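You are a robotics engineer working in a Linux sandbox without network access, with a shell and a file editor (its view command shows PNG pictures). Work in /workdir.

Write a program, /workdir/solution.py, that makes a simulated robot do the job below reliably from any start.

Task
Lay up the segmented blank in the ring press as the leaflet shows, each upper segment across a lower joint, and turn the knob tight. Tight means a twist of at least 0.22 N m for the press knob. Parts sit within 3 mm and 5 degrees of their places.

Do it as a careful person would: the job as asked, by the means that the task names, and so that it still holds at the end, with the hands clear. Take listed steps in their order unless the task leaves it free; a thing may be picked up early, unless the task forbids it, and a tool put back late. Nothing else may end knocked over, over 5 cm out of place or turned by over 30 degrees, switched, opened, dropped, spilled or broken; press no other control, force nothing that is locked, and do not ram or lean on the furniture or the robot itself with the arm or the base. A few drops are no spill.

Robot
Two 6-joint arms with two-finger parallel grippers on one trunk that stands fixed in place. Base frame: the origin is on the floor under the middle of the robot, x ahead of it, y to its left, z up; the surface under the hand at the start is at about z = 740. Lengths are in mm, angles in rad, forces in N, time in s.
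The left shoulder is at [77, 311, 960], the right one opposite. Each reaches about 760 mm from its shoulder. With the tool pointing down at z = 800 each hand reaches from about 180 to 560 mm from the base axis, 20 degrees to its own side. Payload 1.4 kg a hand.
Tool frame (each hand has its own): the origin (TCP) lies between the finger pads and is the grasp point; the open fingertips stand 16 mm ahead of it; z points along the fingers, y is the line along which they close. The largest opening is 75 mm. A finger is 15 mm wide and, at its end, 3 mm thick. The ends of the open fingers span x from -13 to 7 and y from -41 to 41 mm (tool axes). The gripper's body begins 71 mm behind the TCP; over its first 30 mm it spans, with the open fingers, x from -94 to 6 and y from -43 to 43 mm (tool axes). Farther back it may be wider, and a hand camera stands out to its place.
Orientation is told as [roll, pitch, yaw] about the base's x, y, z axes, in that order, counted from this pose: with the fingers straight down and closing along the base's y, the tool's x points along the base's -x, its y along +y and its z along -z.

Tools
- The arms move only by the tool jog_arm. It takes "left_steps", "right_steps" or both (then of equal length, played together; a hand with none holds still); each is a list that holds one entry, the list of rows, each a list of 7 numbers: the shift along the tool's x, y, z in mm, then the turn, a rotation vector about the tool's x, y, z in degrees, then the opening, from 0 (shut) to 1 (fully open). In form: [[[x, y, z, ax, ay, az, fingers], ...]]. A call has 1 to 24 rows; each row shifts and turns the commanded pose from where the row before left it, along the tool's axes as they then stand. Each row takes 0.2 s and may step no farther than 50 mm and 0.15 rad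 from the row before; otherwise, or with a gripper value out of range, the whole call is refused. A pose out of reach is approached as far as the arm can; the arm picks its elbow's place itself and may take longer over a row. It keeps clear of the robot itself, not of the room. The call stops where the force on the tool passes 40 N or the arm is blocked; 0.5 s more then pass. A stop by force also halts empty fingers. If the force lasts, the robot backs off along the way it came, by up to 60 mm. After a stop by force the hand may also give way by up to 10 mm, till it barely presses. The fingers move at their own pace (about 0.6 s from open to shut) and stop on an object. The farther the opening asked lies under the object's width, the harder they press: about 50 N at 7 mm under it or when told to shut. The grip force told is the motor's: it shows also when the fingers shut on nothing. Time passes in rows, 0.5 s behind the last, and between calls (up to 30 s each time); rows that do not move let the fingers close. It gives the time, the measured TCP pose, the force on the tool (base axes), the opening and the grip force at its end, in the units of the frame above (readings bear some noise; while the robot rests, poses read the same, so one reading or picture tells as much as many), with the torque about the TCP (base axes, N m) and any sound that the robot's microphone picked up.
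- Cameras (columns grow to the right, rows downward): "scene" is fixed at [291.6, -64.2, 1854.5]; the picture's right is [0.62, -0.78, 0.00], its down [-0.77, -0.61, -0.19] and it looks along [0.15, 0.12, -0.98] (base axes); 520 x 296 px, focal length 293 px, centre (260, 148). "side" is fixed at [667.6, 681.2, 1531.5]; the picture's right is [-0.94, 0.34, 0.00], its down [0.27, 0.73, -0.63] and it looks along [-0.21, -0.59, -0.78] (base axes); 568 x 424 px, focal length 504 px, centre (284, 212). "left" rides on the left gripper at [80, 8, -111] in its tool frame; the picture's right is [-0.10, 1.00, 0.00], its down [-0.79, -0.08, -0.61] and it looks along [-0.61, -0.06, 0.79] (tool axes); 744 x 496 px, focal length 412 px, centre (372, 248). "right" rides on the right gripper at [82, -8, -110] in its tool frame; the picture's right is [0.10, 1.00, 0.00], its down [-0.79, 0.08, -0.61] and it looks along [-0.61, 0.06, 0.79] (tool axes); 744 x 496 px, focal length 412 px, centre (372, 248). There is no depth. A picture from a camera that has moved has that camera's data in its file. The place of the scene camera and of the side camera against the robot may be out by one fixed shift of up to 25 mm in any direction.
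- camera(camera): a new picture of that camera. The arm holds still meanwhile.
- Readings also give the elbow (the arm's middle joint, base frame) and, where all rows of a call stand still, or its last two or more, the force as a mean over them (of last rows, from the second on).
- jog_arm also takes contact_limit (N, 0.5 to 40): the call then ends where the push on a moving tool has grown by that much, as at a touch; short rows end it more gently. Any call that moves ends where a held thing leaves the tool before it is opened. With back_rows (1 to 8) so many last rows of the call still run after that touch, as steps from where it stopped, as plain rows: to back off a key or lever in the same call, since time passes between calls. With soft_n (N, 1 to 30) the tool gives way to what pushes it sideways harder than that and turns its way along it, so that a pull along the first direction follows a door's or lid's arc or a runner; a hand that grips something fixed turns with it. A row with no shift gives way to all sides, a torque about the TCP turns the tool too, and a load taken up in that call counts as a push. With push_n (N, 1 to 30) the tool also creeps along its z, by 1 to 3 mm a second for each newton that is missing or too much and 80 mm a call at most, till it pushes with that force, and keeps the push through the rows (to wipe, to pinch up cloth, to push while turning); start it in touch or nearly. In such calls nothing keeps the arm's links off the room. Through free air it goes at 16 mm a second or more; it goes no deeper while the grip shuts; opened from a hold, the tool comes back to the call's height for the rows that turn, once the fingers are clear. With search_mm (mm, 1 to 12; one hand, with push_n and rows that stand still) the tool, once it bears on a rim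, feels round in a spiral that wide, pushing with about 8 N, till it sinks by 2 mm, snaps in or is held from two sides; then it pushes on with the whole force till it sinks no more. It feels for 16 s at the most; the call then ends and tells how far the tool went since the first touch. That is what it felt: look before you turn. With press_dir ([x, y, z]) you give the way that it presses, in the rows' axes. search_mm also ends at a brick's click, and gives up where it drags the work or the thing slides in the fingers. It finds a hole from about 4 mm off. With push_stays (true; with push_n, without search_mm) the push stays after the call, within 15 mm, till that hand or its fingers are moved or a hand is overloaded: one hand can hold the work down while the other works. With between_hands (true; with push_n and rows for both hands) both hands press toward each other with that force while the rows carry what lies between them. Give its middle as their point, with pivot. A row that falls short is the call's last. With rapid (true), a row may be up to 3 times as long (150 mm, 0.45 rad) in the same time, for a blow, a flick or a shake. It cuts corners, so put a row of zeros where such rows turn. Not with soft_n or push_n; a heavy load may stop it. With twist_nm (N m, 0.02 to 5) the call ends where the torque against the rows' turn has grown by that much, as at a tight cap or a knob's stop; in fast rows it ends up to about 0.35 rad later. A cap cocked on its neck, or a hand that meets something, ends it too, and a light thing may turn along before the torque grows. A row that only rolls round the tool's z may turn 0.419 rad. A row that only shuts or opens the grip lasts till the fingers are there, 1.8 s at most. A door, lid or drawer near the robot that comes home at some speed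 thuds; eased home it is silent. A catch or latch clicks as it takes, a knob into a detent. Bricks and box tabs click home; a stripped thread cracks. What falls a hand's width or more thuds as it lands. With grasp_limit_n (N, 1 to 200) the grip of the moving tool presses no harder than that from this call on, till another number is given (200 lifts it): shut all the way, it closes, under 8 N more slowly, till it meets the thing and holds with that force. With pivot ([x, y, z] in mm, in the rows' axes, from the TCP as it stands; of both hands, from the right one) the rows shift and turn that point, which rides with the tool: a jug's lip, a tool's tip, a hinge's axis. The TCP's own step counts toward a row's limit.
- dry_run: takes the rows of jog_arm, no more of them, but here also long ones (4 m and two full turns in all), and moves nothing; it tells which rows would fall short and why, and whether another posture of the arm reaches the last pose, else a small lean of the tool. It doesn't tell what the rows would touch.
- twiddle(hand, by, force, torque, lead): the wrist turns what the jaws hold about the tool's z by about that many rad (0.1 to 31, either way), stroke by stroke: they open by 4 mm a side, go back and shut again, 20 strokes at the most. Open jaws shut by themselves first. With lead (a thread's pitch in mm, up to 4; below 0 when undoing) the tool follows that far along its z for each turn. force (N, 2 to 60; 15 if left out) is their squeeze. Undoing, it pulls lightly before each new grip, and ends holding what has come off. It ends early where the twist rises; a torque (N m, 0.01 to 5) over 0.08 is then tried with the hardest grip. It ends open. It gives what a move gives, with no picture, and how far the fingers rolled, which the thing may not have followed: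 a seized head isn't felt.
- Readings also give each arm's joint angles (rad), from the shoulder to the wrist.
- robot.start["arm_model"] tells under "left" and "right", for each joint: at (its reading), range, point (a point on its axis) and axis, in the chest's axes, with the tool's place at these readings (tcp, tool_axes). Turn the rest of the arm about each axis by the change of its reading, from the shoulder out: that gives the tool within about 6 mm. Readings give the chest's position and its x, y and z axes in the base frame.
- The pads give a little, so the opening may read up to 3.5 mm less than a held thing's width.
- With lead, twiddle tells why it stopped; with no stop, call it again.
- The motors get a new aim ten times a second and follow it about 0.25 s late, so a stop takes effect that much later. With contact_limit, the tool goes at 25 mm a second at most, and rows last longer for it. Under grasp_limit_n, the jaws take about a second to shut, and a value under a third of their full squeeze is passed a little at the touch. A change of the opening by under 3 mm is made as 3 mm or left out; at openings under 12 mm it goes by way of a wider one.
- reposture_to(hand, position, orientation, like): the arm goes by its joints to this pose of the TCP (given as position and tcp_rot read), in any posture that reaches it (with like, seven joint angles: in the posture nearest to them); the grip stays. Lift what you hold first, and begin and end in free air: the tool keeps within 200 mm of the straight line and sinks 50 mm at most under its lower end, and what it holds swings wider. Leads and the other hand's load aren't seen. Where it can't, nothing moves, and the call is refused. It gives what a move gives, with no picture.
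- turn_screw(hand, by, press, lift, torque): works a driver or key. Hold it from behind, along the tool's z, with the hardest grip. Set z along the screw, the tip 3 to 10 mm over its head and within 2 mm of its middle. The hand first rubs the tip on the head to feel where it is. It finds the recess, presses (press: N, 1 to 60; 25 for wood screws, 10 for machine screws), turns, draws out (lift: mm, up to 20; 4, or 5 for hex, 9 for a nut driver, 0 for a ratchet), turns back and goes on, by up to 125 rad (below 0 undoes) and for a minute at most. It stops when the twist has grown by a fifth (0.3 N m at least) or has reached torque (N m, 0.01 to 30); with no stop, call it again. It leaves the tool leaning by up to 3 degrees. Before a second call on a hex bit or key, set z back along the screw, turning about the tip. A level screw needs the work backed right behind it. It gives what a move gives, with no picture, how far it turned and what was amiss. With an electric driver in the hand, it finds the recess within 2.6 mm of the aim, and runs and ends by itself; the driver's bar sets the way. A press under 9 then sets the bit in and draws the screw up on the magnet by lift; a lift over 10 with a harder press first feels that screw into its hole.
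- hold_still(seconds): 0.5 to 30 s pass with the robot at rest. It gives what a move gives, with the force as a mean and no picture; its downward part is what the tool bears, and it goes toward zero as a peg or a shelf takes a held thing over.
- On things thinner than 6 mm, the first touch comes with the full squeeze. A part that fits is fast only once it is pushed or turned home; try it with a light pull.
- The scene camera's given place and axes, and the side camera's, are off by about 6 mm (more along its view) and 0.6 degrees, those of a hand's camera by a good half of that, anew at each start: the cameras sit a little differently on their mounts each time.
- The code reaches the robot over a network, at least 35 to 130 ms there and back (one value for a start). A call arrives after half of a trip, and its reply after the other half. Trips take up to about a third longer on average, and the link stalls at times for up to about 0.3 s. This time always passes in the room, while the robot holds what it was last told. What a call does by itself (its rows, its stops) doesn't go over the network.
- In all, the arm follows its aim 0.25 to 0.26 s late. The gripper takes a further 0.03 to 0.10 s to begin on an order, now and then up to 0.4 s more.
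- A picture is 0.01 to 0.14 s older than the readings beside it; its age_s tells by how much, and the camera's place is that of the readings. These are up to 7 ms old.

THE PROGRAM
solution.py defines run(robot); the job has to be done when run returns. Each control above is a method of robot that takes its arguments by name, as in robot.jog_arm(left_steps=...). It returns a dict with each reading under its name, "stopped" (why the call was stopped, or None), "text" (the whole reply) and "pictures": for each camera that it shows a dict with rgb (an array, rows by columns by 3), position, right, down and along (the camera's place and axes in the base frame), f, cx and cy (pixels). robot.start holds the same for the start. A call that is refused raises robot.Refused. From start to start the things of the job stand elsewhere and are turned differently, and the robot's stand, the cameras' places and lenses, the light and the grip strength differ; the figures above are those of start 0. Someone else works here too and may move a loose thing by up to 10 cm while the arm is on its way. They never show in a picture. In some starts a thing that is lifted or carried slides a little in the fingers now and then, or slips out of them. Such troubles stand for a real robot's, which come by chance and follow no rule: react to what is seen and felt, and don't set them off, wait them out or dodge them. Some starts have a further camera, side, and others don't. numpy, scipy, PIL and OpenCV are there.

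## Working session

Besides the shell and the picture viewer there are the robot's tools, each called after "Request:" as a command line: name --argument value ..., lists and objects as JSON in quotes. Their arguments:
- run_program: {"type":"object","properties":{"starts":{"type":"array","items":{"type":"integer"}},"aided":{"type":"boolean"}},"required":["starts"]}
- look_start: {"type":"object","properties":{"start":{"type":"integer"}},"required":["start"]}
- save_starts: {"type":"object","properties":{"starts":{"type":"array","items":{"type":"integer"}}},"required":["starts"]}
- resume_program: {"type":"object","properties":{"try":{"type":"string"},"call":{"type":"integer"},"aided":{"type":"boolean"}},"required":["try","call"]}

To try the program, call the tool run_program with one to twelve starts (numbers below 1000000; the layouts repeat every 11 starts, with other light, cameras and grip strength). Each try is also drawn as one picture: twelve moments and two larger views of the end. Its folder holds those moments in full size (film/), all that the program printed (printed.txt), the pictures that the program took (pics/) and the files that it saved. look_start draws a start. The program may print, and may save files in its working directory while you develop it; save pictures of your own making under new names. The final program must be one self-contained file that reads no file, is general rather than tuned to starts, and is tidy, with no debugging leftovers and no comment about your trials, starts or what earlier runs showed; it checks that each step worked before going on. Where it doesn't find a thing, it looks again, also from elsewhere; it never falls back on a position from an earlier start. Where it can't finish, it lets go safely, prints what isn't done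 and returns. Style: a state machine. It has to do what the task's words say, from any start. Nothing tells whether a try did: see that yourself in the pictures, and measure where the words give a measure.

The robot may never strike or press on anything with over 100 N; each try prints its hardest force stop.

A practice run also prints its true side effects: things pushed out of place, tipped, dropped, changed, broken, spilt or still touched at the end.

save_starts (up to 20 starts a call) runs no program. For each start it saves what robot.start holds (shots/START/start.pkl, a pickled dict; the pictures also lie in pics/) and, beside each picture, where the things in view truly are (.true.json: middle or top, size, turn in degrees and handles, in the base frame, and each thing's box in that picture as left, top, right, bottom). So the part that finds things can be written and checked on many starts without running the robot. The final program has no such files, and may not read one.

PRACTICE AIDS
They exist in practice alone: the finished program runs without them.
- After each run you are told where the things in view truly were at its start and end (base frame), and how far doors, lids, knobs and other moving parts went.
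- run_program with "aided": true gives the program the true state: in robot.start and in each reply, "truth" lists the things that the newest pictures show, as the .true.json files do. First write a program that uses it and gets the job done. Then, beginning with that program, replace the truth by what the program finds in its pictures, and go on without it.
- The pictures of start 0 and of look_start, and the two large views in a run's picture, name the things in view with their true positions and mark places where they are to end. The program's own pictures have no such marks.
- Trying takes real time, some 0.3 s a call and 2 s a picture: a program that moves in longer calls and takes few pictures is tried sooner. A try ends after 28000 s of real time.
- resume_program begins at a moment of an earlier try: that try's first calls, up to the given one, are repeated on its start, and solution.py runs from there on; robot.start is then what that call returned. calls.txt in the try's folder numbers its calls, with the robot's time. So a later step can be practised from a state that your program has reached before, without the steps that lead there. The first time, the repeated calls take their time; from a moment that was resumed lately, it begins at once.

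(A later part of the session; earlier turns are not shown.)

View /workdir/tmp/m.png

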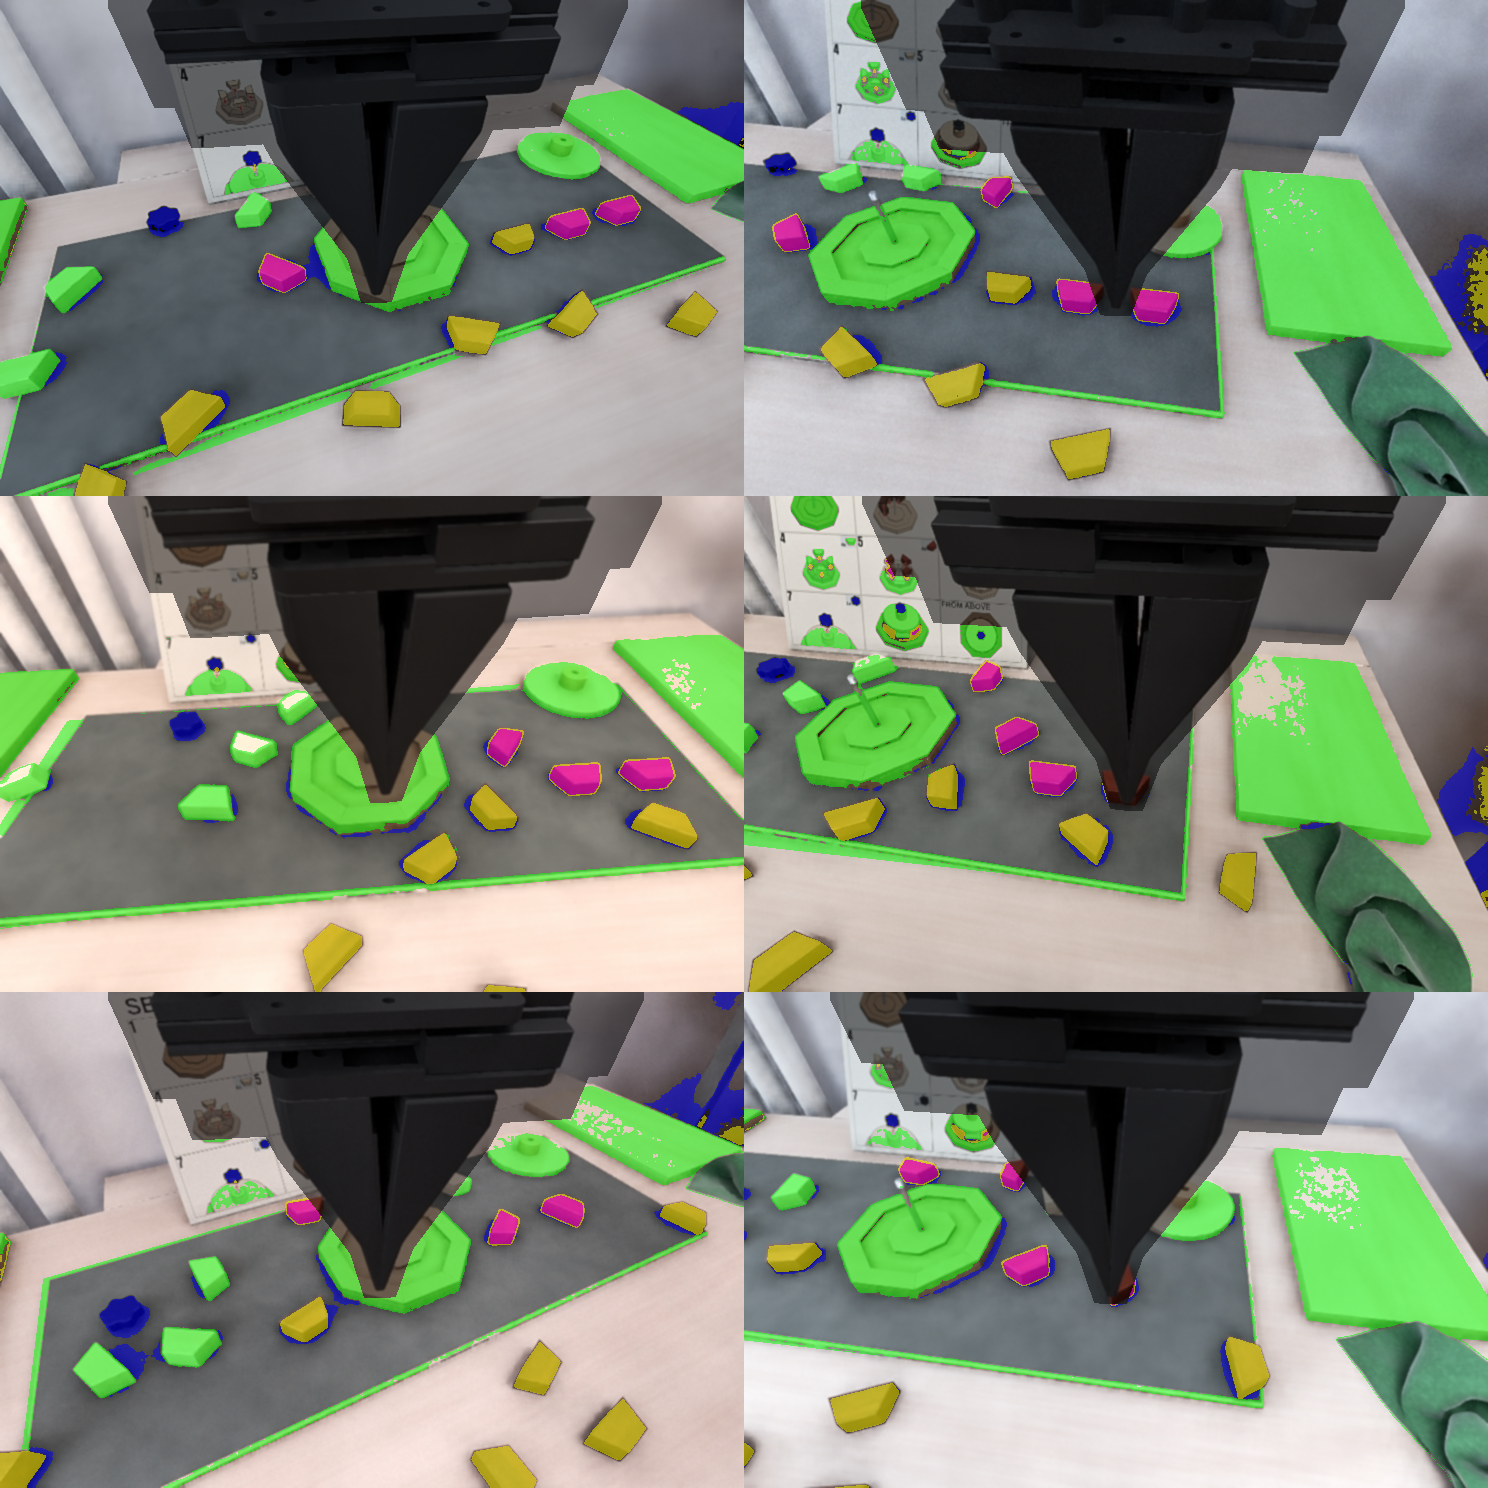

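```bash
cd /workdir && wc -l src/*.py && cat src/kin.py src/arm.py
```

```text
  159 src/arm.py
   63 src/devarm.py
  145 src/kin.py
   55 src/scene.py
   89 src/shapes.py
  264 src/vis.py
  775 total
import itertools
import math

import cv2
import numpy as np
from scipy.optimize import least_squares, linear_sum_assignment
from scipy.spatial import ConvexHull
from scipy.spatial.transform import Rotation

DEG = math.pi / 180
UP = np.array([0.0, 0.0, 1.0])
WORLD = np.eye(3)
TOOL_DOWN = np.diag([-1.0, 1.0, -1.0])


# --------------------------------------------------------------------------- geometry

def norm(v):
    return np.linalg.norm(v, axis=-1)


def unit(v):
    v = np.asarray(v, float)
    return v / np.maximum(norm(v), 1e-12)[..., None]


def wrap(a, period=2 * math.pi):
    return (a + period / 2) % period - period / 2


def rot(v):
    return Rotation.from_rotvec(v).as_matrix()


def rotvec(R):
    return Rotation.from_matrix(R).as_rotvec()


def about(axis, angle):
    """Rotations about the x (0), y (1) or z (2) axis."""
    i, j = (axis + 1) % 3, (axis + 2) % 3
    R = np.zeros(np.shape(angle) + (3, 3))
    R[..., axis, axis] = 1.0
    R[..., i, i] = R[..., j, j] = np.cos(angle)
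    R[..., j, i] = np.sin(angle)
    R[..., i, j] = -R[..., j, i]
    return R


def pose(R=WORLD, p=(0, 0, 0)):
    T = np.zeros(np.broadcast_shapes(np.shape(R)[:-2], np.shape(p)[:-1]) + (4, 4))
    T[..., :3, :3], T[..., :3, 3], T[..., 3, 3] = R, p, 1.0
    return T


def shift(p):
    return pose(WORLD, p)


def inv(T):
    Rt = np.swapaxes(T[..., :3, :3], -1, -2)
    return pose(Rt, -(Rt @ T[..., :3, 3:])[..., 0])


def apply(T, pts):
    """Points under one pose, or under each pose of a stack."""
    pts = np.asarray(pts, float)
    if T.ndim == 2:
        return pts @ T[:3, :3].T + T[:3, 3]
    return pts @ np.swapaxes(T[..., :3, :3], -1, -2) + T[..., None, :3, 3]


def nudged(T, step):
    return T @ pose(rot(step[3:]), step[:3])


def difference(T, goal):
    """The step, in the axes of T, that leads to goal."""
    D = inv(T) @ goal
    return np.r_[D[:3, 3], rotvec(D[:3, :3])]


def yaw_of(T):
    return math.atan2(T[1, 0], T[0, 0])


def tilt_of(T):
    return math.acos(min(1.0, abs(T[2, 2])))


def tool_pose(p, yaw=0.0, tilt=0.0, spin=0.0):
    """Fingers down, tipped forward by tilt towards the heading yaw and spun about their own axis (degrees)."""
    return pose(about(2, yaw * DEG) @ about(1, -tilt * DEG) @ TOOL_DOWN @ about(2, spin * DEG), p)


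class Kinematics:
    """One arm; its joints are azimuth, shoulder, elbow, wrist pitch, wrist lean and roll."""
    SHOULDER, UPPER, FORE, WRIST, STRAIGHT = 20.0, 264.0, 252.2, 74.0, 0.240
    TCP = np.array([44.0, 0.0, 166.3])
    LOW = np.array([-2.5, -1.535, 0.24, -1.535, -1.535, -2.059])
    HIGH = np.array([2.5, 2.059, 3.054, 1.535, 1.535, 2.059])

    def __init__(self, side):
        self.side = side
        self.base = np.array([60.0, 300.0 * side, 960.0])

    def from_reading(self, q):
        s = self.side
        return np.array([-s * q[0], q[1], q[3], q[4], s * (q[5] - math.pi / 2), -s * q[6]])

    def forward(self, q):
        az, shoulder, elbow, wrist, lean, roll = np.moveaxis(q, -1, 0)
        links = ((self.UPPER, shoulder), (self.FORE, shoulder + elbow - self.STRAIGHT),
                 (self.WRIST, shoulder + elbow + wrist))
        r = self.SHOULDER + sum(length * np.sin(a) for length, a in links)
        z = sum(length * np.cos(a) for length, a in links)
        R = about(2, az) @ about(1, links[2][1]) @ about(0, -lean) @ about(2, roll)
        return pose(R, self.base + np.stack([r * np.cos(az), r * np.sin(az), z], -1) + R @ self.TCP)

    def inverse(self, T):
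        """Elbow-up joints for the poses; NaN where they lie out of reach."""
        R = T[..., :3, :3]
        w = T[..., :3, 3] - R @ self.TCP - self.base
        az = np.arctan2(w[..., 1], w[..., 0])
        L = about(2, -az) @ R
        lean = np.arcsin(np.clip(L[..., 1, 2], -1, 1))
        pitch = (np.arctan2(L[..., 0, 2], L[..., 2, 2]) + 1.0) % (2 * math.pi) - 1.0
        roll = np.arctan2(L[..., 1, 0], L[..., 1, 1])
        r = np.hypot(w[..., 0], w[..., 1]) - self.SHOULDER - self.WRIST * np.sin(pitch)
        z = w[..., 2] - self.WRIST * np.cos(pitch)
        c = (r * r + z * z - self.UPPER ** 2 - self.FORE ** 2) / (2 * self.UPPER * self.FORE)
        bend = np.where(np.abs(c) <= 1, np.arccos(np.clip(c, -1, 1)), np.nan)
        shoulder = np.arctan2(r, z) - np.arctan2(self.FORE * np.sin(bend), self.UPPER + self.FORE * c)
        elbow = bend + self.STRAIGHT
        return np.stack([az, shoulder, elbow, pitch - shoulder - elbow, lean, roll], -1)

    def jacobian(self, q):
        """Shift of the TCP and turn of the tool, in base axes, for a small step of each joint."""
        T, moved = self.forward(q), self.forward(q + 1e-5 * np.eye(6))
        return np.c_[moved[:, :3, 3] - T[:3, 3], rotvec(moved[:, :3, :3] @ T[:3, :3].T)].T / 1e-5

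    def ease(self, q):
        """How far (degrees) the joints are from their limits; the bend of the elbow counts half."""
        low = (q - self.LOW) * [1, 1, 0.5, 1, 1, 1]
        return np.nan_to_num(np.minimum(low, self.HIGH - q).min(-1) / DEG, nan=-90.0)


# --------------------------------------------------------------------------- arms

class Trouble(Exception):
    """A step did not go as planned; the job looks again and goes on."""


class Arm:
    """One arm with its hand. Poses are true ones: the readings plus the calibrated joint offsets."""
    MOUNTS = {"left": ((-28.45, -31.38, 91.77), (80.5, 7.9, -110.2)),
              "right": ((-30.59, -27.73, 81.12), (80.5, -7.9, -110.2))}
    OPEN = 75.0
    # Per joint: the lead that overcomes friction in a steady move, and the threshold, gain
    # and scatter of its answer to a pulse of one row.
    LEAD = np.array([0.33, 1.35, 0.8, 0.7, 0.55, 0.55]) * DEG
    THRESHOLD = np.array([[0.85, 2.5, 1.3, 1.3, 0.9, 0.85], [0.85, 2.1, 1.2, 0.9, 0.9, 0.85]]) * DEG
    GAIN = np.array([0.4, 0.65, 0.7, 0.42, 0.3, 0.37])
    SCATTER = np.array([0.08, 0.22, 0.16, 0.08, 0.06, 0.06]) * DEG
    SUBSETS = np.array(list(itertools.product((0.0, 1.0), repeat=6)))[1:]

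    def __init__(self, robot, name):
        self.robot, self.name = robot, name
        self.side = 1 if name == "left" else -1
        self.kin = Kinematics(self.side)
        turn, place = self.MOUNTS[name]
        self.nominal_mount = self.mount = pose(rot(np.array(turn) * DEG), place)
        self.offsets = np.zeros(6)
        self.lead = np.array([self.LEAD, self.LEAD])
        self.threshold = self.THRESHOLD.copy()
        self.read(robot.start)
        self.command, self.opening = self.reading, self.width

    @property
    def q(self):
        return self.joints + self.offsets

    @property
    def T(self):
        return self.kin.forward(self.q)

    def read(self, reply):
        roll, pitch, yaw = reply[self.name + "_tcp_rot"]
        R = about(2, yaw) @ about(1, pitch) @ about(0, roll) @ TOOL_DOWN
        self.reading = pose(R, reply[self.name + "_position"])
        self.width = reply[self.name + "_grip_width"]
        self.moment = np.array(reply[self.name + "_moment"])
        q = self.kin.from_reading(reply[self.name + "_joint angles"])
        weights = np.repeat([0.01, 1.0], 3)
        A = np.r_[self.kin.jacobian(q) * weights[:, None], np.eye(6)]
        b = np.r_[self.twist(self.kin.forward(q), self.reading) * weights, np.zeros(6)]
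        self.joints = q + np.linalg.lstsq(A, b, rcond=None)[0]

    @staticmethod
    def twist(T, goal):
        return np.r_[goal[:3, 3] - T[:3, 3], rotvec(goal[:3, :3] @ T[:3, :3].T)]

    def play(self, aims, opening=None, **options):
        """Sends the joint aims, one a row, and raises Trouble if the robot stops early."""
        if opening is not None:
            self.opening = float(np.clip(opening, 0.0, self.OPEN))
        stretch = 3.0 if options.get("rapid") else 1.0
        rows = []
        for goal in self.kin.forward(np.clip(np.array(aims) - self.offsets, self.kin.LOW + 0.02, self.kin.HIGH)):
            whole = difference(self.command, goal)
            parts = int(max(norm(whole[:3]) / 49.0, norm(whole[3:]) / 0.148) / stretch) + 1
            for left in range(parts, 0, -1):
                step = difference(self.command, goal) / left
                rows.append([*step[:3].tolist(), *(step[3:] / DEG).tolist(), self.opening / self.OPEN])
                self.command = nudged(self.command, step)
        for i in range(0, len(rows), 24):
            reply = self.robot.jog_arm(**{self.name + "_steps": [rows[i:i + 24]]}, **options)
            self.read(reply)
            if reply["stopped"]:
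                self.regain()
                raise Trouble(f"the {self.name} arm stopped: {reply['stopped']}")

    def regain(self):
        """Makes the present pose the commanded one."""
        self.command = self.reading
        roll, pitch, yaw = Rotation.from_matrix(self.reading[:3, :3] @ TOOL_DOWN).as_euler("xyz")
        self.read(self.robot.reposture_to(hand=self.name, position=self.reading[:3, 3].tolist(),
                                          orientation=[roll, pitch, yaw]))

    def grip(self, opening):
        """Sets the fingers to the opening (mm) with the arm at rest."""
        self.play([self.q] * 3, opening)

    def follow(self, waypoints, step=40.0, opening=None):
        """Moves through the joint waypoints, step mm a row at most, leading each joint by its friction."""
        knots = np.array([self.q, *waypoints])
        fine = np.concatenate([np.linspace(a, b, 8, endpoint=False) for a, b in zip(knots, knots[1:])] + [knots[-1:]])
        T = self.kin.forward(fine)
        lengths = np.maximum(norm(np.diff(T[:, :3, 3], axis=0)), 330 * np.abs(np.diff(fine, axis=0)).max(1))
        travelled = np.r_[0, np.cumsum(lengths + 1e-6)]
        n = int(travelled[-1] / step + 2.5)
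        pace = np.minimum(np.minimum(np.arange(n) + 1, n - np.arange(n)) * 0.4, 1.0)
        at = np.cumsum(pace) / pace.sum() * travelled[-1]
        path = np.stack([np.interp(at, travelled, column) for column in fine.T], 1)
        moves = np.diff(path, axis=0, prepend=[self.q])
        ways = np.sign(moves) * (np.abs(moves) > 0.03 * DEG) * (np.ptp(fine, axis=0) > 0.2 * DEG)
        aims = path + ways * np.where(ways > 0, self.lead[1], self.lead[0])
        self.play([*aims, aims[-1], aims[-1], path[-1]], opening)
        for j in np.flatnonzero(np.abs(moves[-3:].sum(0)) * np.abs(ways[-1]) > 1.0 * DEG):
            way = int(ways[-1, j] > 0)
            learnt = self.lead[way, j] + 0.25 * (path[-1, j] - self.q[j]) * ways[-1, j]
            self.lead[way, j] = np.clip(learnt, 0.3 * self.LEAD[j], 1.8 * self.LEAD[j])

    def line(self, goal, step=10.0, opening=None):
        """Moves the tool straight to the pose."""
        start = self.T
        whole = difference(start, goal)
        n = int(norm(whole[:3]) / 15) + 1
        qs = self.kin.inverse(np.array([nudged(start, whole * i / n) for i in range(1, n + 1)]))
        if self.kin.ease(qs).min() < 1.0:
            raise Trouble(f"the {self.name} arm does not reach that far")
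        self.follow(qs, step, opening)

    def misses(self, goal, axes, slack):
        """The way left to the goal along and about the axes, in multiples of the slack (mm, degrees)."""
        return self.weights(axes, slack) @ self.twist(self.T, goal)

    @staticmethod
    def weights(axes, slack):
        return np.kron(np.eye(2), axes.T) / (np.array(slack) * np.repeat([1.0, DEG], 3))[:, None]

    def settle(self, goal, axes, slack, tries=3):
        """Taps the joints towards the goal till the tool is within the slack; tells whether it is."""
        for _ in range(tries):
            miss = self.misses(goal, axes, slack)
            if np.abs(miss).max() < 1.0:
                return True
            self.tap(self.best_steps(miss, self.weights(axes, slack) @ self.kin.jacobian(self.q)))
        return np.abs(self.misses(goal, axes, slack)).max() < 1.0

    def best_steps(self, miss, J):
        """Joint steps that leave the least miss, given that every joint that moves adds scatter."""
        effect = (J * J).sum(0)
        A = J * self.SUBSETS[:, None, :]
        At = np.swapaxes(A, 1, 2)
        steps = np.linalg.solve(At @ A + np.diag(0.02 * effect), (At @ miss)[..., None])[..., 0]
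        scatter = self.SUBSETS * self.SCATTER ** 2 + 0.02 * steps ** 2
        left = miss - steps @ J.T
        return steps[(norm(left) ** 2 + scatter @ effect + 10.0 * (np.abs(left).max(1) > 0.8)).argmin()]

    def tap(self, steps):
        """Moves joints by small steps: a pulse for the finest ones, a held lead for the others."""
        before, ways, joints = self.q, np.sign(steps), np.arange(6)
        up = (steps > 0).astype(int)
        held = np.abs(steps) > 0.8 * DEG
        pulse = ways * (self.threshold[up, joints] + np.abs(steps) / self.GAIN)
        lead = np.where(held, steps + ways * self.lead[up, joints], 0.0)
        aims = [lead] * (3 * held.any()) + [np.where(held, lead, pulse), steps]
        self.play(before + np.array(aims), rapid=True)
        gone = (self.q - before) * ways
        for j in np.flatnonzero((ways != 0) & ~held):
            short = (abs(steps[j]) - gone[j]) / self.GAIN[j]
            learnt = self.threshold[up[j], j] + 0.45 * short
            self.threshold[up[j], j] = np.clip(learnt, 0.4 * self.THRESHOLD[0, j], 1.8 * self.THRESHOLD[0, j])
```

```bash
cd /workdir && cat src/vis.py src/shapes.py src/scene.py
```

```text
# --------------------------------------------------------------------------- bodies

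class Solid:
    """A convex body: the points p with normals @ p <= limits."""

    def __init__(self, corners):
        self.corners = np.asarray(corners, float)
        planes = np.unique(np.round(ConvexHull(self.corners).equations, 5), axis=0)
        self.normals, self.limits = planes[:, :3], -planes[:, 3]

    def hides(self, eye, pts, grow):
        room = self.limits + grow - self.normals @ eye
        rate = (pts - eye) @ self.normals.T
        t = room / np.where(np.abs(rate) < 1e-9, 1e-9, rate)
        enter = np.where(rate < 0, t, 0.0).max(1)
        leave = np.where(rate < 0, 1.0, t).min(1)
        return enter < np.minimum(leave, 1.0)

    def distance(self, pts):
        """At most the true distance; below zero inside."""
        return (pts @ self.normals.T - self.limits).max(-1)


def circle(radius, n, z, turn=0.0):
    a = turn + 2 * math.pi * np.arange(n) / n
    return np.c_[radius * np.cos(a), radius * np.sin(a), np.full(n, float(z))]


def at_height(pts, z):
    return np.c_[pts[:, :2], np.full(len(pts), float(z))]


def loop(pts):
    return np.stack([pts, np.roll(pts, -1, 0)], 1)


def prism(outline, z0, z1):
    return Solid(np.r_[at_height(outline, z0), at_height(outline, z1)])


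def box(x, y, z):
    return Solid(list(itertools.product(x, y, z)))


class Shape:
    """Solids, sharp edges, and upright cylinders (x, y, radius, z0, z1) whose outline depends on the view."""

    def __init__(self, solids, edges, cylinders=()):
        self.solids, self.edges, self.cylinders = solids, np.concatenate(edges), cylinders
        rims = [circle(r, 8, z) + [x, y, 0] for x, y, r, z0, z1 in cylinders for z in np.arange(z1, z0, -6.0)]
        lines = [np.linspace(a, b, int(norm(b - a) / 7) + 2) for a, b in self.edges]
        dots = np.concatenate(rims + lines)
        self.dots = dots[np.unique(np.round(dots / 4.0), axis=0, return_index=True)[1]]
        self.corners = np.concatenate([s.corners for s in solids]) if solids else self.dots
        self.middle = (self.corners.min(0) + self.corners.max(0)) / 2
        self.radius = norm(self.corners - self.middle).max()

    def outline(self, eye):
        edges = [self.edges]
        for x, y, radius, z0, z1 in self.cylinders:
            spread = math.acos(min(1.0, radius / max(math.hypot(eye[0] - x, eye[1] - y), 1e-6)))
            for a in math.atan2(eye[1] - y, eye[0] - x) + np.array([-spread, spread]):
                edges.append([[(x + radius * math.cos(a), y + radius * math.sin(a), z) for z in (z0, z1)]])
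        return np.concatenate(edges)


def hidden(eye, pts, bodies):
    """Which points lie behind any of the bodies, given as (solids, pose, growth)."""
    out = np.zeros(len(pts), bool)
    for solids, T, grow in bodies:
        Ti = inv(T)
        e, p = apply(Ti, eye), apply(Ti, pts)
        for s in solids:
            out |= s.hides(e, p, grow)
    return out


# --------------------------------------------------------------------------- poses from picture edges

class View:
    """A picture with its camera's pose T (x right, y down, z along)."""
    BINS = 8

    def __init__(self, picture, T, blockers=()):
        self.T, self.blockers = T, list(blockers)
        self.f = picture["f"]
        self.centre = np.array([picture["cx"], picture["cy"]]) - 0.5
        self.smooth = cv2.GaussianBlur(np.asarray(picture["rgb"], np.float32), (0, 0), 0.7)
        self.size = np.array(self.smooth.shape[1::-1])
        self.shades = np.sqrt(self.smooth + 8.0) * 22.0
        self.maps = None

    @property
    def eye(self):
        return self.T[:3, 3]

    def pixels(self, cam_pts):
        return cam_pts[..., :2] / np.maximum(cam_pts[..., 2:], 1e-3) * self.f + self.centre

    def project(self, pts):
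        return self.pixels(apply(inv(self.T), pts))

    def rays(self, uv):
        d = (np.asarray(uv, float) - self.centre) / self.f
        return np.concatenate([d, np.ones(d.shape[:-1] + (1,))], -1) @ self.T[:3, :3].T

    def on_plane(self, uv, z):
        d = self.rays(uv)
        return self.eye + d * ((z - self.eye[2]) / np.minimum(d[..., 2:], -1e-3))

    def sees(self, pts, others=()):
        uv = self.project(pts)
        seen = ((uv > 3) & (uv < self.size - 4)).all(-1)
        seen[seen] = ~hidden(self.eye, pts[seen], list(others) + self.blockers)
        return seen

    def mask(self, solids, T, grow=0):
        """The pixels that the solids cover."""
        out = np.zeros(self.size[::-1], np.uint8)
        for s in solids:
            p = apply(inv(self.T) @ T, s.corners)
            if p[:, 2].max() > 10:
                uv = self.pixels(np.c_[p[:, :2], np.maximum(p[:, 2], 5.0)])
                cv2.fillConvexPoly(out, cv2.convexHull(np.round(uv).astype(np.int32)), 1)
        return cv2.dilate(out, np.ones((2 * grow + 1,) * 2, np.uint8)) > 0

    @staticmethod
    def sample(image, uv):
        flat = np.asarray(uv, np.float32).reshape(len(uv), -1, 2)
        got = cv2.remap(image, flat[..., 0], flat[..., 1], cv2.INTER_LINEAR, borderMode=cv2.BORDER_REPLICATE)
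        return got.reshape(np.shape(uv)[:-1] + image.shape[2:])

    def edge_maps(self):
        """For each direction, how much of an edge there is across it near each pixel (0 to 1)."""
        if self.maps is None:
            gx = cv2.Sobel(self.shades, cv2.CV_32F, 1, 0, scale=0.125)
            gy = cv2.Sobel(self.shades, cv2.CV_32F, 0, 1, scale=0.125)
            mean = np.full((1, 3), 1 / 3, np.float32)
            xx, xy, yy = (cv2.transform(m, mean) for m in (gx * gx, gx * gy, gy * gy))
            self.maps = []
            for k in range(self.BINS):
                c, s = math.cos(k * math.pi / self.BINS), math.sin(k * math.pi / self.BINS)
                across = c * c * xx + 2 * c * s * xy + s * s * yy
                g = np.sqrt(np.maximum(across - 3.0 * (xx + yy - across), 0))
                self.maps.append(cv2.dilate(g / (g + 4.0), np.ones((3, 3), np.uint8)))
        return self.maps


class Outline:
    """Points along those edges of a shape that a view can see."""

    def __init__(self, view, shape, T, others=(), step=4.0):
        C = inv(view.T) @ T
        eye = inv(C)[:3, 3]
        edges = shape.outline(eye)
        ends = apply(C, edges)
        uv = view.pixels(ends)
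        length = np.where(ends[:, :, 2].min(1) > 15, np.minimum(norm(uv[:, 1] - uv[:, 0]) / step, 150), 0)
        marks = np.r_[0, np.cumsum(length)]
        at = np.arange(0.5, marks[-1])
        line = np.searchsorted(marks, at) - 1
        along = edges[line, 1] - edges[line, 0]
        pts = edges[line, 0] + along * ((at - marks[line]) / length[line])[:, None]
        keep = ~hidden(eye, pts, [(shape.solids, np.eye(4), -0.12)])
        self.possible = max(int(keep.sum()), 1)
        keep[keep] = view.sees(apply(T, pts[keep]), others)
        self.view, self.pts, self.line, self.along = view, pts[keep], line[keep], unit(along[keep])

    def __len__(self):
        return len(self.pts)

    def seen_at(self, T):
        """Pixels, edge normals in the picture, and camera-frame points."""
        C = inv(self.view.T) @ T
        p = apply(C, self.pts)
        uv = self.view.pixels(p)
        d = unit(self.view.pixels(p + 0.1 * self.along @ C[:3, :3].T) - uv)
        return uv, np.c_[-d[:, 1], d[:, 0]], p

    def match(self, T, reach):
        """For each point the offset (px) of the likeliest picture edge within reach, and its strength (0 to 1)."""
        uv, normal, _ = self.seen_at(T)
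        steps = np.arange(-math.ceil(reach) - 1.0, math.ceil(reach) + 1.25, 0.5)
        side = np.c_[normal[:, 1], -normal[:, 0]]
        spots = uv[:, None, None] + normal[:, None, None] * steps[None, :, None, None]
        spots = spots + side[:, None, None] * np.array([-1.5, 0.0, 1.5])[None, None, :, None]
        profile = self.view.sample(self.view.shades, spots).mean(2)
        g = np.sqrt(((profile[:, 2:] - profile[:, :-2]) ** 2).mean(2))
        a, b, c = g[:, :-2], g[:, 1:-1], g[:, 2:]
        offset = steps[2:-2] + 0.25 * np.clip((a - c) / np.minimum(a - 2 * b + c, -1e-6), -1, 1)
        strength = np.where((b >= a) & (b > c), b * b / (b * b + 10.0), 0.0)
        best = (strength * np.sqrt(b) * np.exp(-1.5 * (offset / reach) ** 2)).argmax(1)
        rows = np.arange(len(uv))
        return offset[rows, best], strength[rows, best]

    def slopes(self, T):
        """How the points move along their normals with a shift and a turn of the shape (its own axes)."""
        uv, normal, p = self.seen_at(T)
        v = self.view
        g = np.c_[normal * v.f, -((uv - v.centre) * normal).sum(1)] / p[:, 2:]
        g = g @ (v.T[:3, :3].T @ T[:3, :3])
        return np.c_[g, np.cross(self.pts, g)]

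    def best_shift(self, T, reach):
        """The shift of the outline by up to reach pixels that meets the most edges, and their mean strength."""
        uv, normal, _ = self.seen_at(T)
        maps, (w, h) = self.view.edge_maps(), self.view.size
        bins = np.round(np.arctan2(normal[:, 1], normal[:, 0]) / math.pi * View.BINS).astype(int) % View.BINS
        total = np.zeros((2 * reach + 1, 2 * reach + 1), np.float32)
        for (u, v), k in zip(np.round(uv).astype(int).tolist(), bins.tolist()):
            u0, u1, v0, v1 = max(u - reach, 0), min(u + reach + 1, w), max(v - reach, 0), min(v + reach + 1, h)
            total[v0 - v + reach:v1 - v + reach, u0 - u + reach:u1 - u + reach] += maps[k][v0:v1, u0:u1]
        v, u = np.unravel_index(total.argmax(), total.shape)
        return np.array([u - reach, v - reach]), total[v, u] / (len(uv) + 4)


class Fit:
    """A pose found from edges: quality is the share of the seen outline that lies on picture edges."""

    def __init__(self, T, quality=0.0, seen=0.0):
        self.T, self.quality, self.seen = T, quality, seen


def belief(T, spread, axes):
    """Information matrix, in the axes of T, of six standard deviations (mm, degrees) in the given axes."""
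    A = np.kron(np.eye(2), axes.T @ T[:3, :3]) / (np.array(spread) * np.repeat([1.0, DEG], 3))[:, None]
    return A.T @ A


def refine(view, shape, T, spread, others=(), axes=WORLD, expected=None, reaches=(6, 4.5, 3, 2.2, 1.6, 1.6)):
    """Fits the pose T of a shape to the picture; spread tells how far from the expected pose it may lie."""
    expected = T if expected is None else expected
    prior = belief(expected, spread, axes)
    for i, reach in enumerate(reaches):
        if i % 2 == 0:
            outline = Outline(view, shape, T, others)
        if len(outline) < 10:
            return Fit(expected)
        offset, strength = outline.match(T, reach)
        J = outline.slopes(T)
        pull, move = difference(T, expected), np.zeros(6)
        for scale in (0.8 * reach, 0.5 * reach, 0.35 * reach):
            w = strength / (1 + ((offset - J @ move) / scale) ** 2) ** 2
            move = np.linalg.solve(J.T @ (J * w[:, None]) + prior, J.T @ (w * offset) + prior @ pull)
        T = nudged(T, move)
    quality = (strength * np.exp(-0.5 * ((offset - J @ move) / 0.7) ** 2)).sum() / (len(outline) + 3)
    return Fit(T, float(quality), len(outline) / outline.possible)


def search(view, shape, guesses, reach, spread, others=(), axes=WORLD, keep=3):
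    """The best fit, starting from each guess shifted across the picture by up to reach pixels."""
    ranked = []
    for guess in guesses:
        outline = Outline(view, shape, guess, others, 7.0)
        if len(outline) >= 6:
            offset, score = outline.best_shift(guess, reach)
            middle = apply(guess, shape.middle)
            ray = unit(view.rays(view.project(middle) + offset))
            ranked.append((score, shift(view.eye + ray * norm(middle - view.eye) - middle) @ guess, guess))
    ranked.sort(key=lambda entry: -entry[0])
    fits = [refine(view, shape, T, spread, others, axes, guess) for _, T, guess in ranked[:keep]]
    return max(fits, key=lambda fit: fit.quality, default=Fit(guesses[0]))


# --------------------------------------------------------------------------- the things of the job

TABLE_Z, MAT_Z = 740.0, 749.0
FLOOR, RIM, ROD_TOP = 11.2, 16.8, 94.0
RING_RADIUS, THICK, WIDE, LONG = 52.0, 22.0, 28.0, 54.1
MITRE = 22.5 * DEG


def octagon(apothem, z):
    return circle(apothem / math.cos(MITRE), 8, z, MITRE)


def press_shape():
    """Origin under the rod; x points at the middle of a side."""
    outer, trough, island = octagon(88.0, RIM), octagon(66.5, RIM), octagon(37.2, RIM)
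    solids = [prism(outer, 0, FLOOR), prism(island, FLOOR - 1, RIM), prism(circle(3.95, 10, 0), FLOOR, ROD_TOP)]
    solids += [prism(np.r_[a, b], FLOOR - 1, RIM) for a, b in zip(loop(outer), loop(trough))]
    edges = [loop(outer), loop(trough), loop(island), loop(at_height(outer, 0)), loop(at_height(trough, FLOOR)),
             loop(at_height(island, FLOOR)), np.stack([outer, at_height(outer, 0)], 1), loop(circle(3.3, 8, ROD_TOP))]
    return Shape(solids, edges, [(0, 0, 3.95, RIM + 2, ROD_TOP - 7)])


def segment_shape(chamfer=0.8):
    """Origin in the middle; x runs along the ring and y outwards."""
    def face(inset, z):
        y = np.array([1, 1, -1, -1]) * (WIDE / 2 - inset)
        half = LONG / 2 - inset / math.cos(MITRE) + (y - WIDE / 2) * math.tan(MITRE)
        return np.c_[half * [1, -1, -1, 1], y, np.full(4, z)]

    h = THICK / 2
    faces = [face(chamfer, h), face(0, h - chamfer), face(0, chamfer - h), face(chamfer, -h)]
    return Shape([Solid(np.concatenate(faces))], [loop(f) for f in faces] + [np.stack(faces[1:3], 1)])


def plate_shape(radius=65.0, thick=9.0, hub=16.0, top=31.0):
    """Origin in the middle of the underside."""
    disc, boss = circle(radius, 40, 0), circle(hub, 24, 0)
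    edges = [loop(disc), loop(circle(radius - 0.3, 40, thick - 0.3)), loop(at_height(boss, thick)),
             loop(circle(hub - 0.4, 24, top - 0.4)), loop(circle(4.6, 12, top - 0.5))]
    return Shape([prism(disc, 0, thick - 0.6), prism(boss, thick - 1, top - 0.8)], edges,
                 [(0, 0, hub, thick + 1, top - 2), (0, 0, radius, 1, thick - 1)])


def knob_shape(mean=17.6, wave=1.5, low=10.0, top=24.0, boss=8.0):
    """Origin under the brass boss; x points at a lobe."""
    def star(inset, z):
        rim = circle(1.0, 60, 0)
        return at_height(rim * (mean - inset + wave * np.cos(np.arange(60) * math.pi / 5))[:, None], z)

    body = star(0.5, 0)
    bars = [prism(body[(np.r_[-3:4, 27:34] + 10 * k) % 60], low + 0.4, top - 0.4) for k in range(3)]
    lobes = [(x, y, 4.5, low + 1.5, top - 1.5) for x, y, _ in circle(mean + wave - 4.5, 6, 0)]
    return Shape(bars + [prism(circle(mean - wave - 0.5, 12, 0), low + 0.4, top - 0.4), prism(circle(boss, 16, 0), 0, low + 1)],
                 [loop(star(0.4, top - 0.4)), loop(star(0.4, low + 0.4)), loop(circle(boss, 16, 0))],
                 lobes + [(0, 0, boss, 0.5, low - 0.5)])


PRESS, SEGMENT, PLATE, KNOB = press_shape(), segment_shape(), plate_shape(), knob_shape()


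# --------------------------------------------------------------------------- the hand, in its tool frame

def finger(side, sections):
    """A piece of a shut finger through sections (z, x of its back, thickness)."""
    return Solid([(x, side * y, z) for z, back, thick in sections for x in (back, 6.5) for y in (0, thick)])


FINGERS = {side: [finger(side, ((16, -6.5, 3), (-11, -30, 7.3))),
                  finger(side, ((-11, -30, 7.3), (-49, -66, 23), (-57, -88, 25), (-68, -88, 25)))] for side in (1, -1)}
PALM = [box((-94, 7), (-44, 44), (-105, -66)), box((-6, 7), (-40, 40), (-68, -56)),
        box((-80, -8), (-36, 36), (-215, -105))]
CAMERA = {side: [box((66, 101), (8 * side - 15, 8 * side + 15), (-136, -101)),
                 box((-8, 70), (8 * side - 5, 8 * side + 5), (-126, -114))] for side in (1, -1)}


def hand_bodies(T, width):
    """The parts of the hand that its camera sees, as (solids, pose)."""
    return [(PALM[:2], T)] + [(FINGERS[s], T @ shift((0, s * width / 2, 0))) for s in (1, -1)]


def finger_outline(width):
    """The edges of the open fingers that stand out against the room."""
    marks = np.array([(6.15, 0.37, 17.52), (-6.54, -0.4, 14.95), (-48.37, 2.08, -31.78),
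                      (6.19, 2.9, 15.45), (6.54, 7.32, -10.87), (6.85, 22.79, -48.54)]) + [0, width / 2, 0]
    ends = marks[[(0, 1), (1, 2), (3, 4), (4, 5), (0, 3)], :]
    ends = ends + (ends[:, ::-1] - ends) * 0.08
    return Shape([], [ends, ends * [1, -1, 1]])


# --------------------------------------------------------------------------- what the cameras show

def camera_pose(picture):
    R = np.c_[picture["right"], picture["down"], picture["along"]]
    return pose(rot(rotvec(R)), picture["position"])


def find_mount(arm, picture):
    """The true place of the hand's camera, from the outline of the open fingers."""
    view = View(picture, arm.nominal_mount)
    guesses = [shift(arm.nominal_mount[:3, 2] * depth) for depth in (-8, -4, 0, 4, 8)]
    fit = search(view, finger_outline(arm.width), guesses, 24, (4, 4, 4, 0.3, 0.3, 0.3))
    return Fit(inv(fit.T) @ arm.nominal_mount, fit.quality)


class Colours:
    """Which pixels of a view have the colour of each material."""

    def __init__(self, view, on_mat):
        logs = np.log(cv2.GaussianBlur(view.smooth, (0, 0), 0.8) + 4)
        tones = np.dstack([logs[..., 0] - logs[..., 1], logs[..., 1] - logs[..., 2], logs[..., 1]])
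        grid = np.mgrid[260:720:15, -460:620:15, MAT_Z:MAT_Z + 1].reshape(3, -1).T
        grid = grid[view.sees(grid)]
        samples = view.sample(tones, view.project(grid)) if len(grid) else np.zeros((0, 3))
        mat, table = samples[on_mat(grid, 15)], samples[~on_mat(grid, -15)]
        mat = np.median(mat if len(mat) > 20 else tones[::8, ::8].reshape(-1, 3), axis=0)
        table = table[(table[:, 2] > mat[2] + 0.35) & (np.abs(table[:, :2] - mat[:2] - (0.1, 0.03)) < 0.06).all(1)]
        table = np.median(table, axis=0) if len(table) > 40 else mat + (0.10, 0.03, 0.7)
        red, yellow = tones[..., 0] - table[0], tones[..., 1] - table[1]
        light = tones[..., 2] - mat[2]
        free = ~np.any([view.mask(solids, T, 7) for solids, T, _ in view.blockers], axis=0)
        flat = view.on_plane(np.dstack(np.meshgrid(*map(np.arange, view.size))), MAT_Z)
        padauk = red - 0.5 * yellow > 0.42
        walnut = (red > 0.15) & (red - 0.8 * yellow > 0.04) & ~padauk
        pale = ((yellow - 0.5 * red > 0.035) & (light > -0.3)) | (on_mat(flat, 4) & (light > 0.3))
        pale &= (red > -0.055) & ~walnut & ~padauk
        black = (light < -0.4) & (red < 0.12) & (red > -0.2)
        self.masks = {"walnut": walnut & free, "padauk": padauk & free, "pale": pale & free, "black": black & free}
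        self.view, self.free = view, free

    def blobs(self, material, without, height):
        """Each patch of the material outside the given pixels: its middle at that height and its breadth (mm)."""
        mask = cv2.morphologyEx((self.masks[material] & ~without).astype(np.uint8), cv2.MORPH_OPEN,
                                cv2.getStructuringElement(cv2.MORPH_ELLIPSE, (7, 7)))
        _, _, stats, middles = cv2.connectedComponentsWithStats(mask)
        for area, middle in sorted(zip(stats[1:, cv2.CC_STAT_AREA].tolist(), middles[1:].tolist()), reverse=True):
            spot = self.view.on_plane(middle, height)
            yield spot, math.sqrt(area) * ((spot - self.view.eye) @ self.view.T[:3, 2]) / self.view.f

    def share(self, material, shape, T):
        """How much of the shape's picture has the colour of the material."""
        covered = self.view.mask(shape.solids, T) & self.free
        return (covered & self.masks[material]).sum() / (covered.sum() + 10)
```

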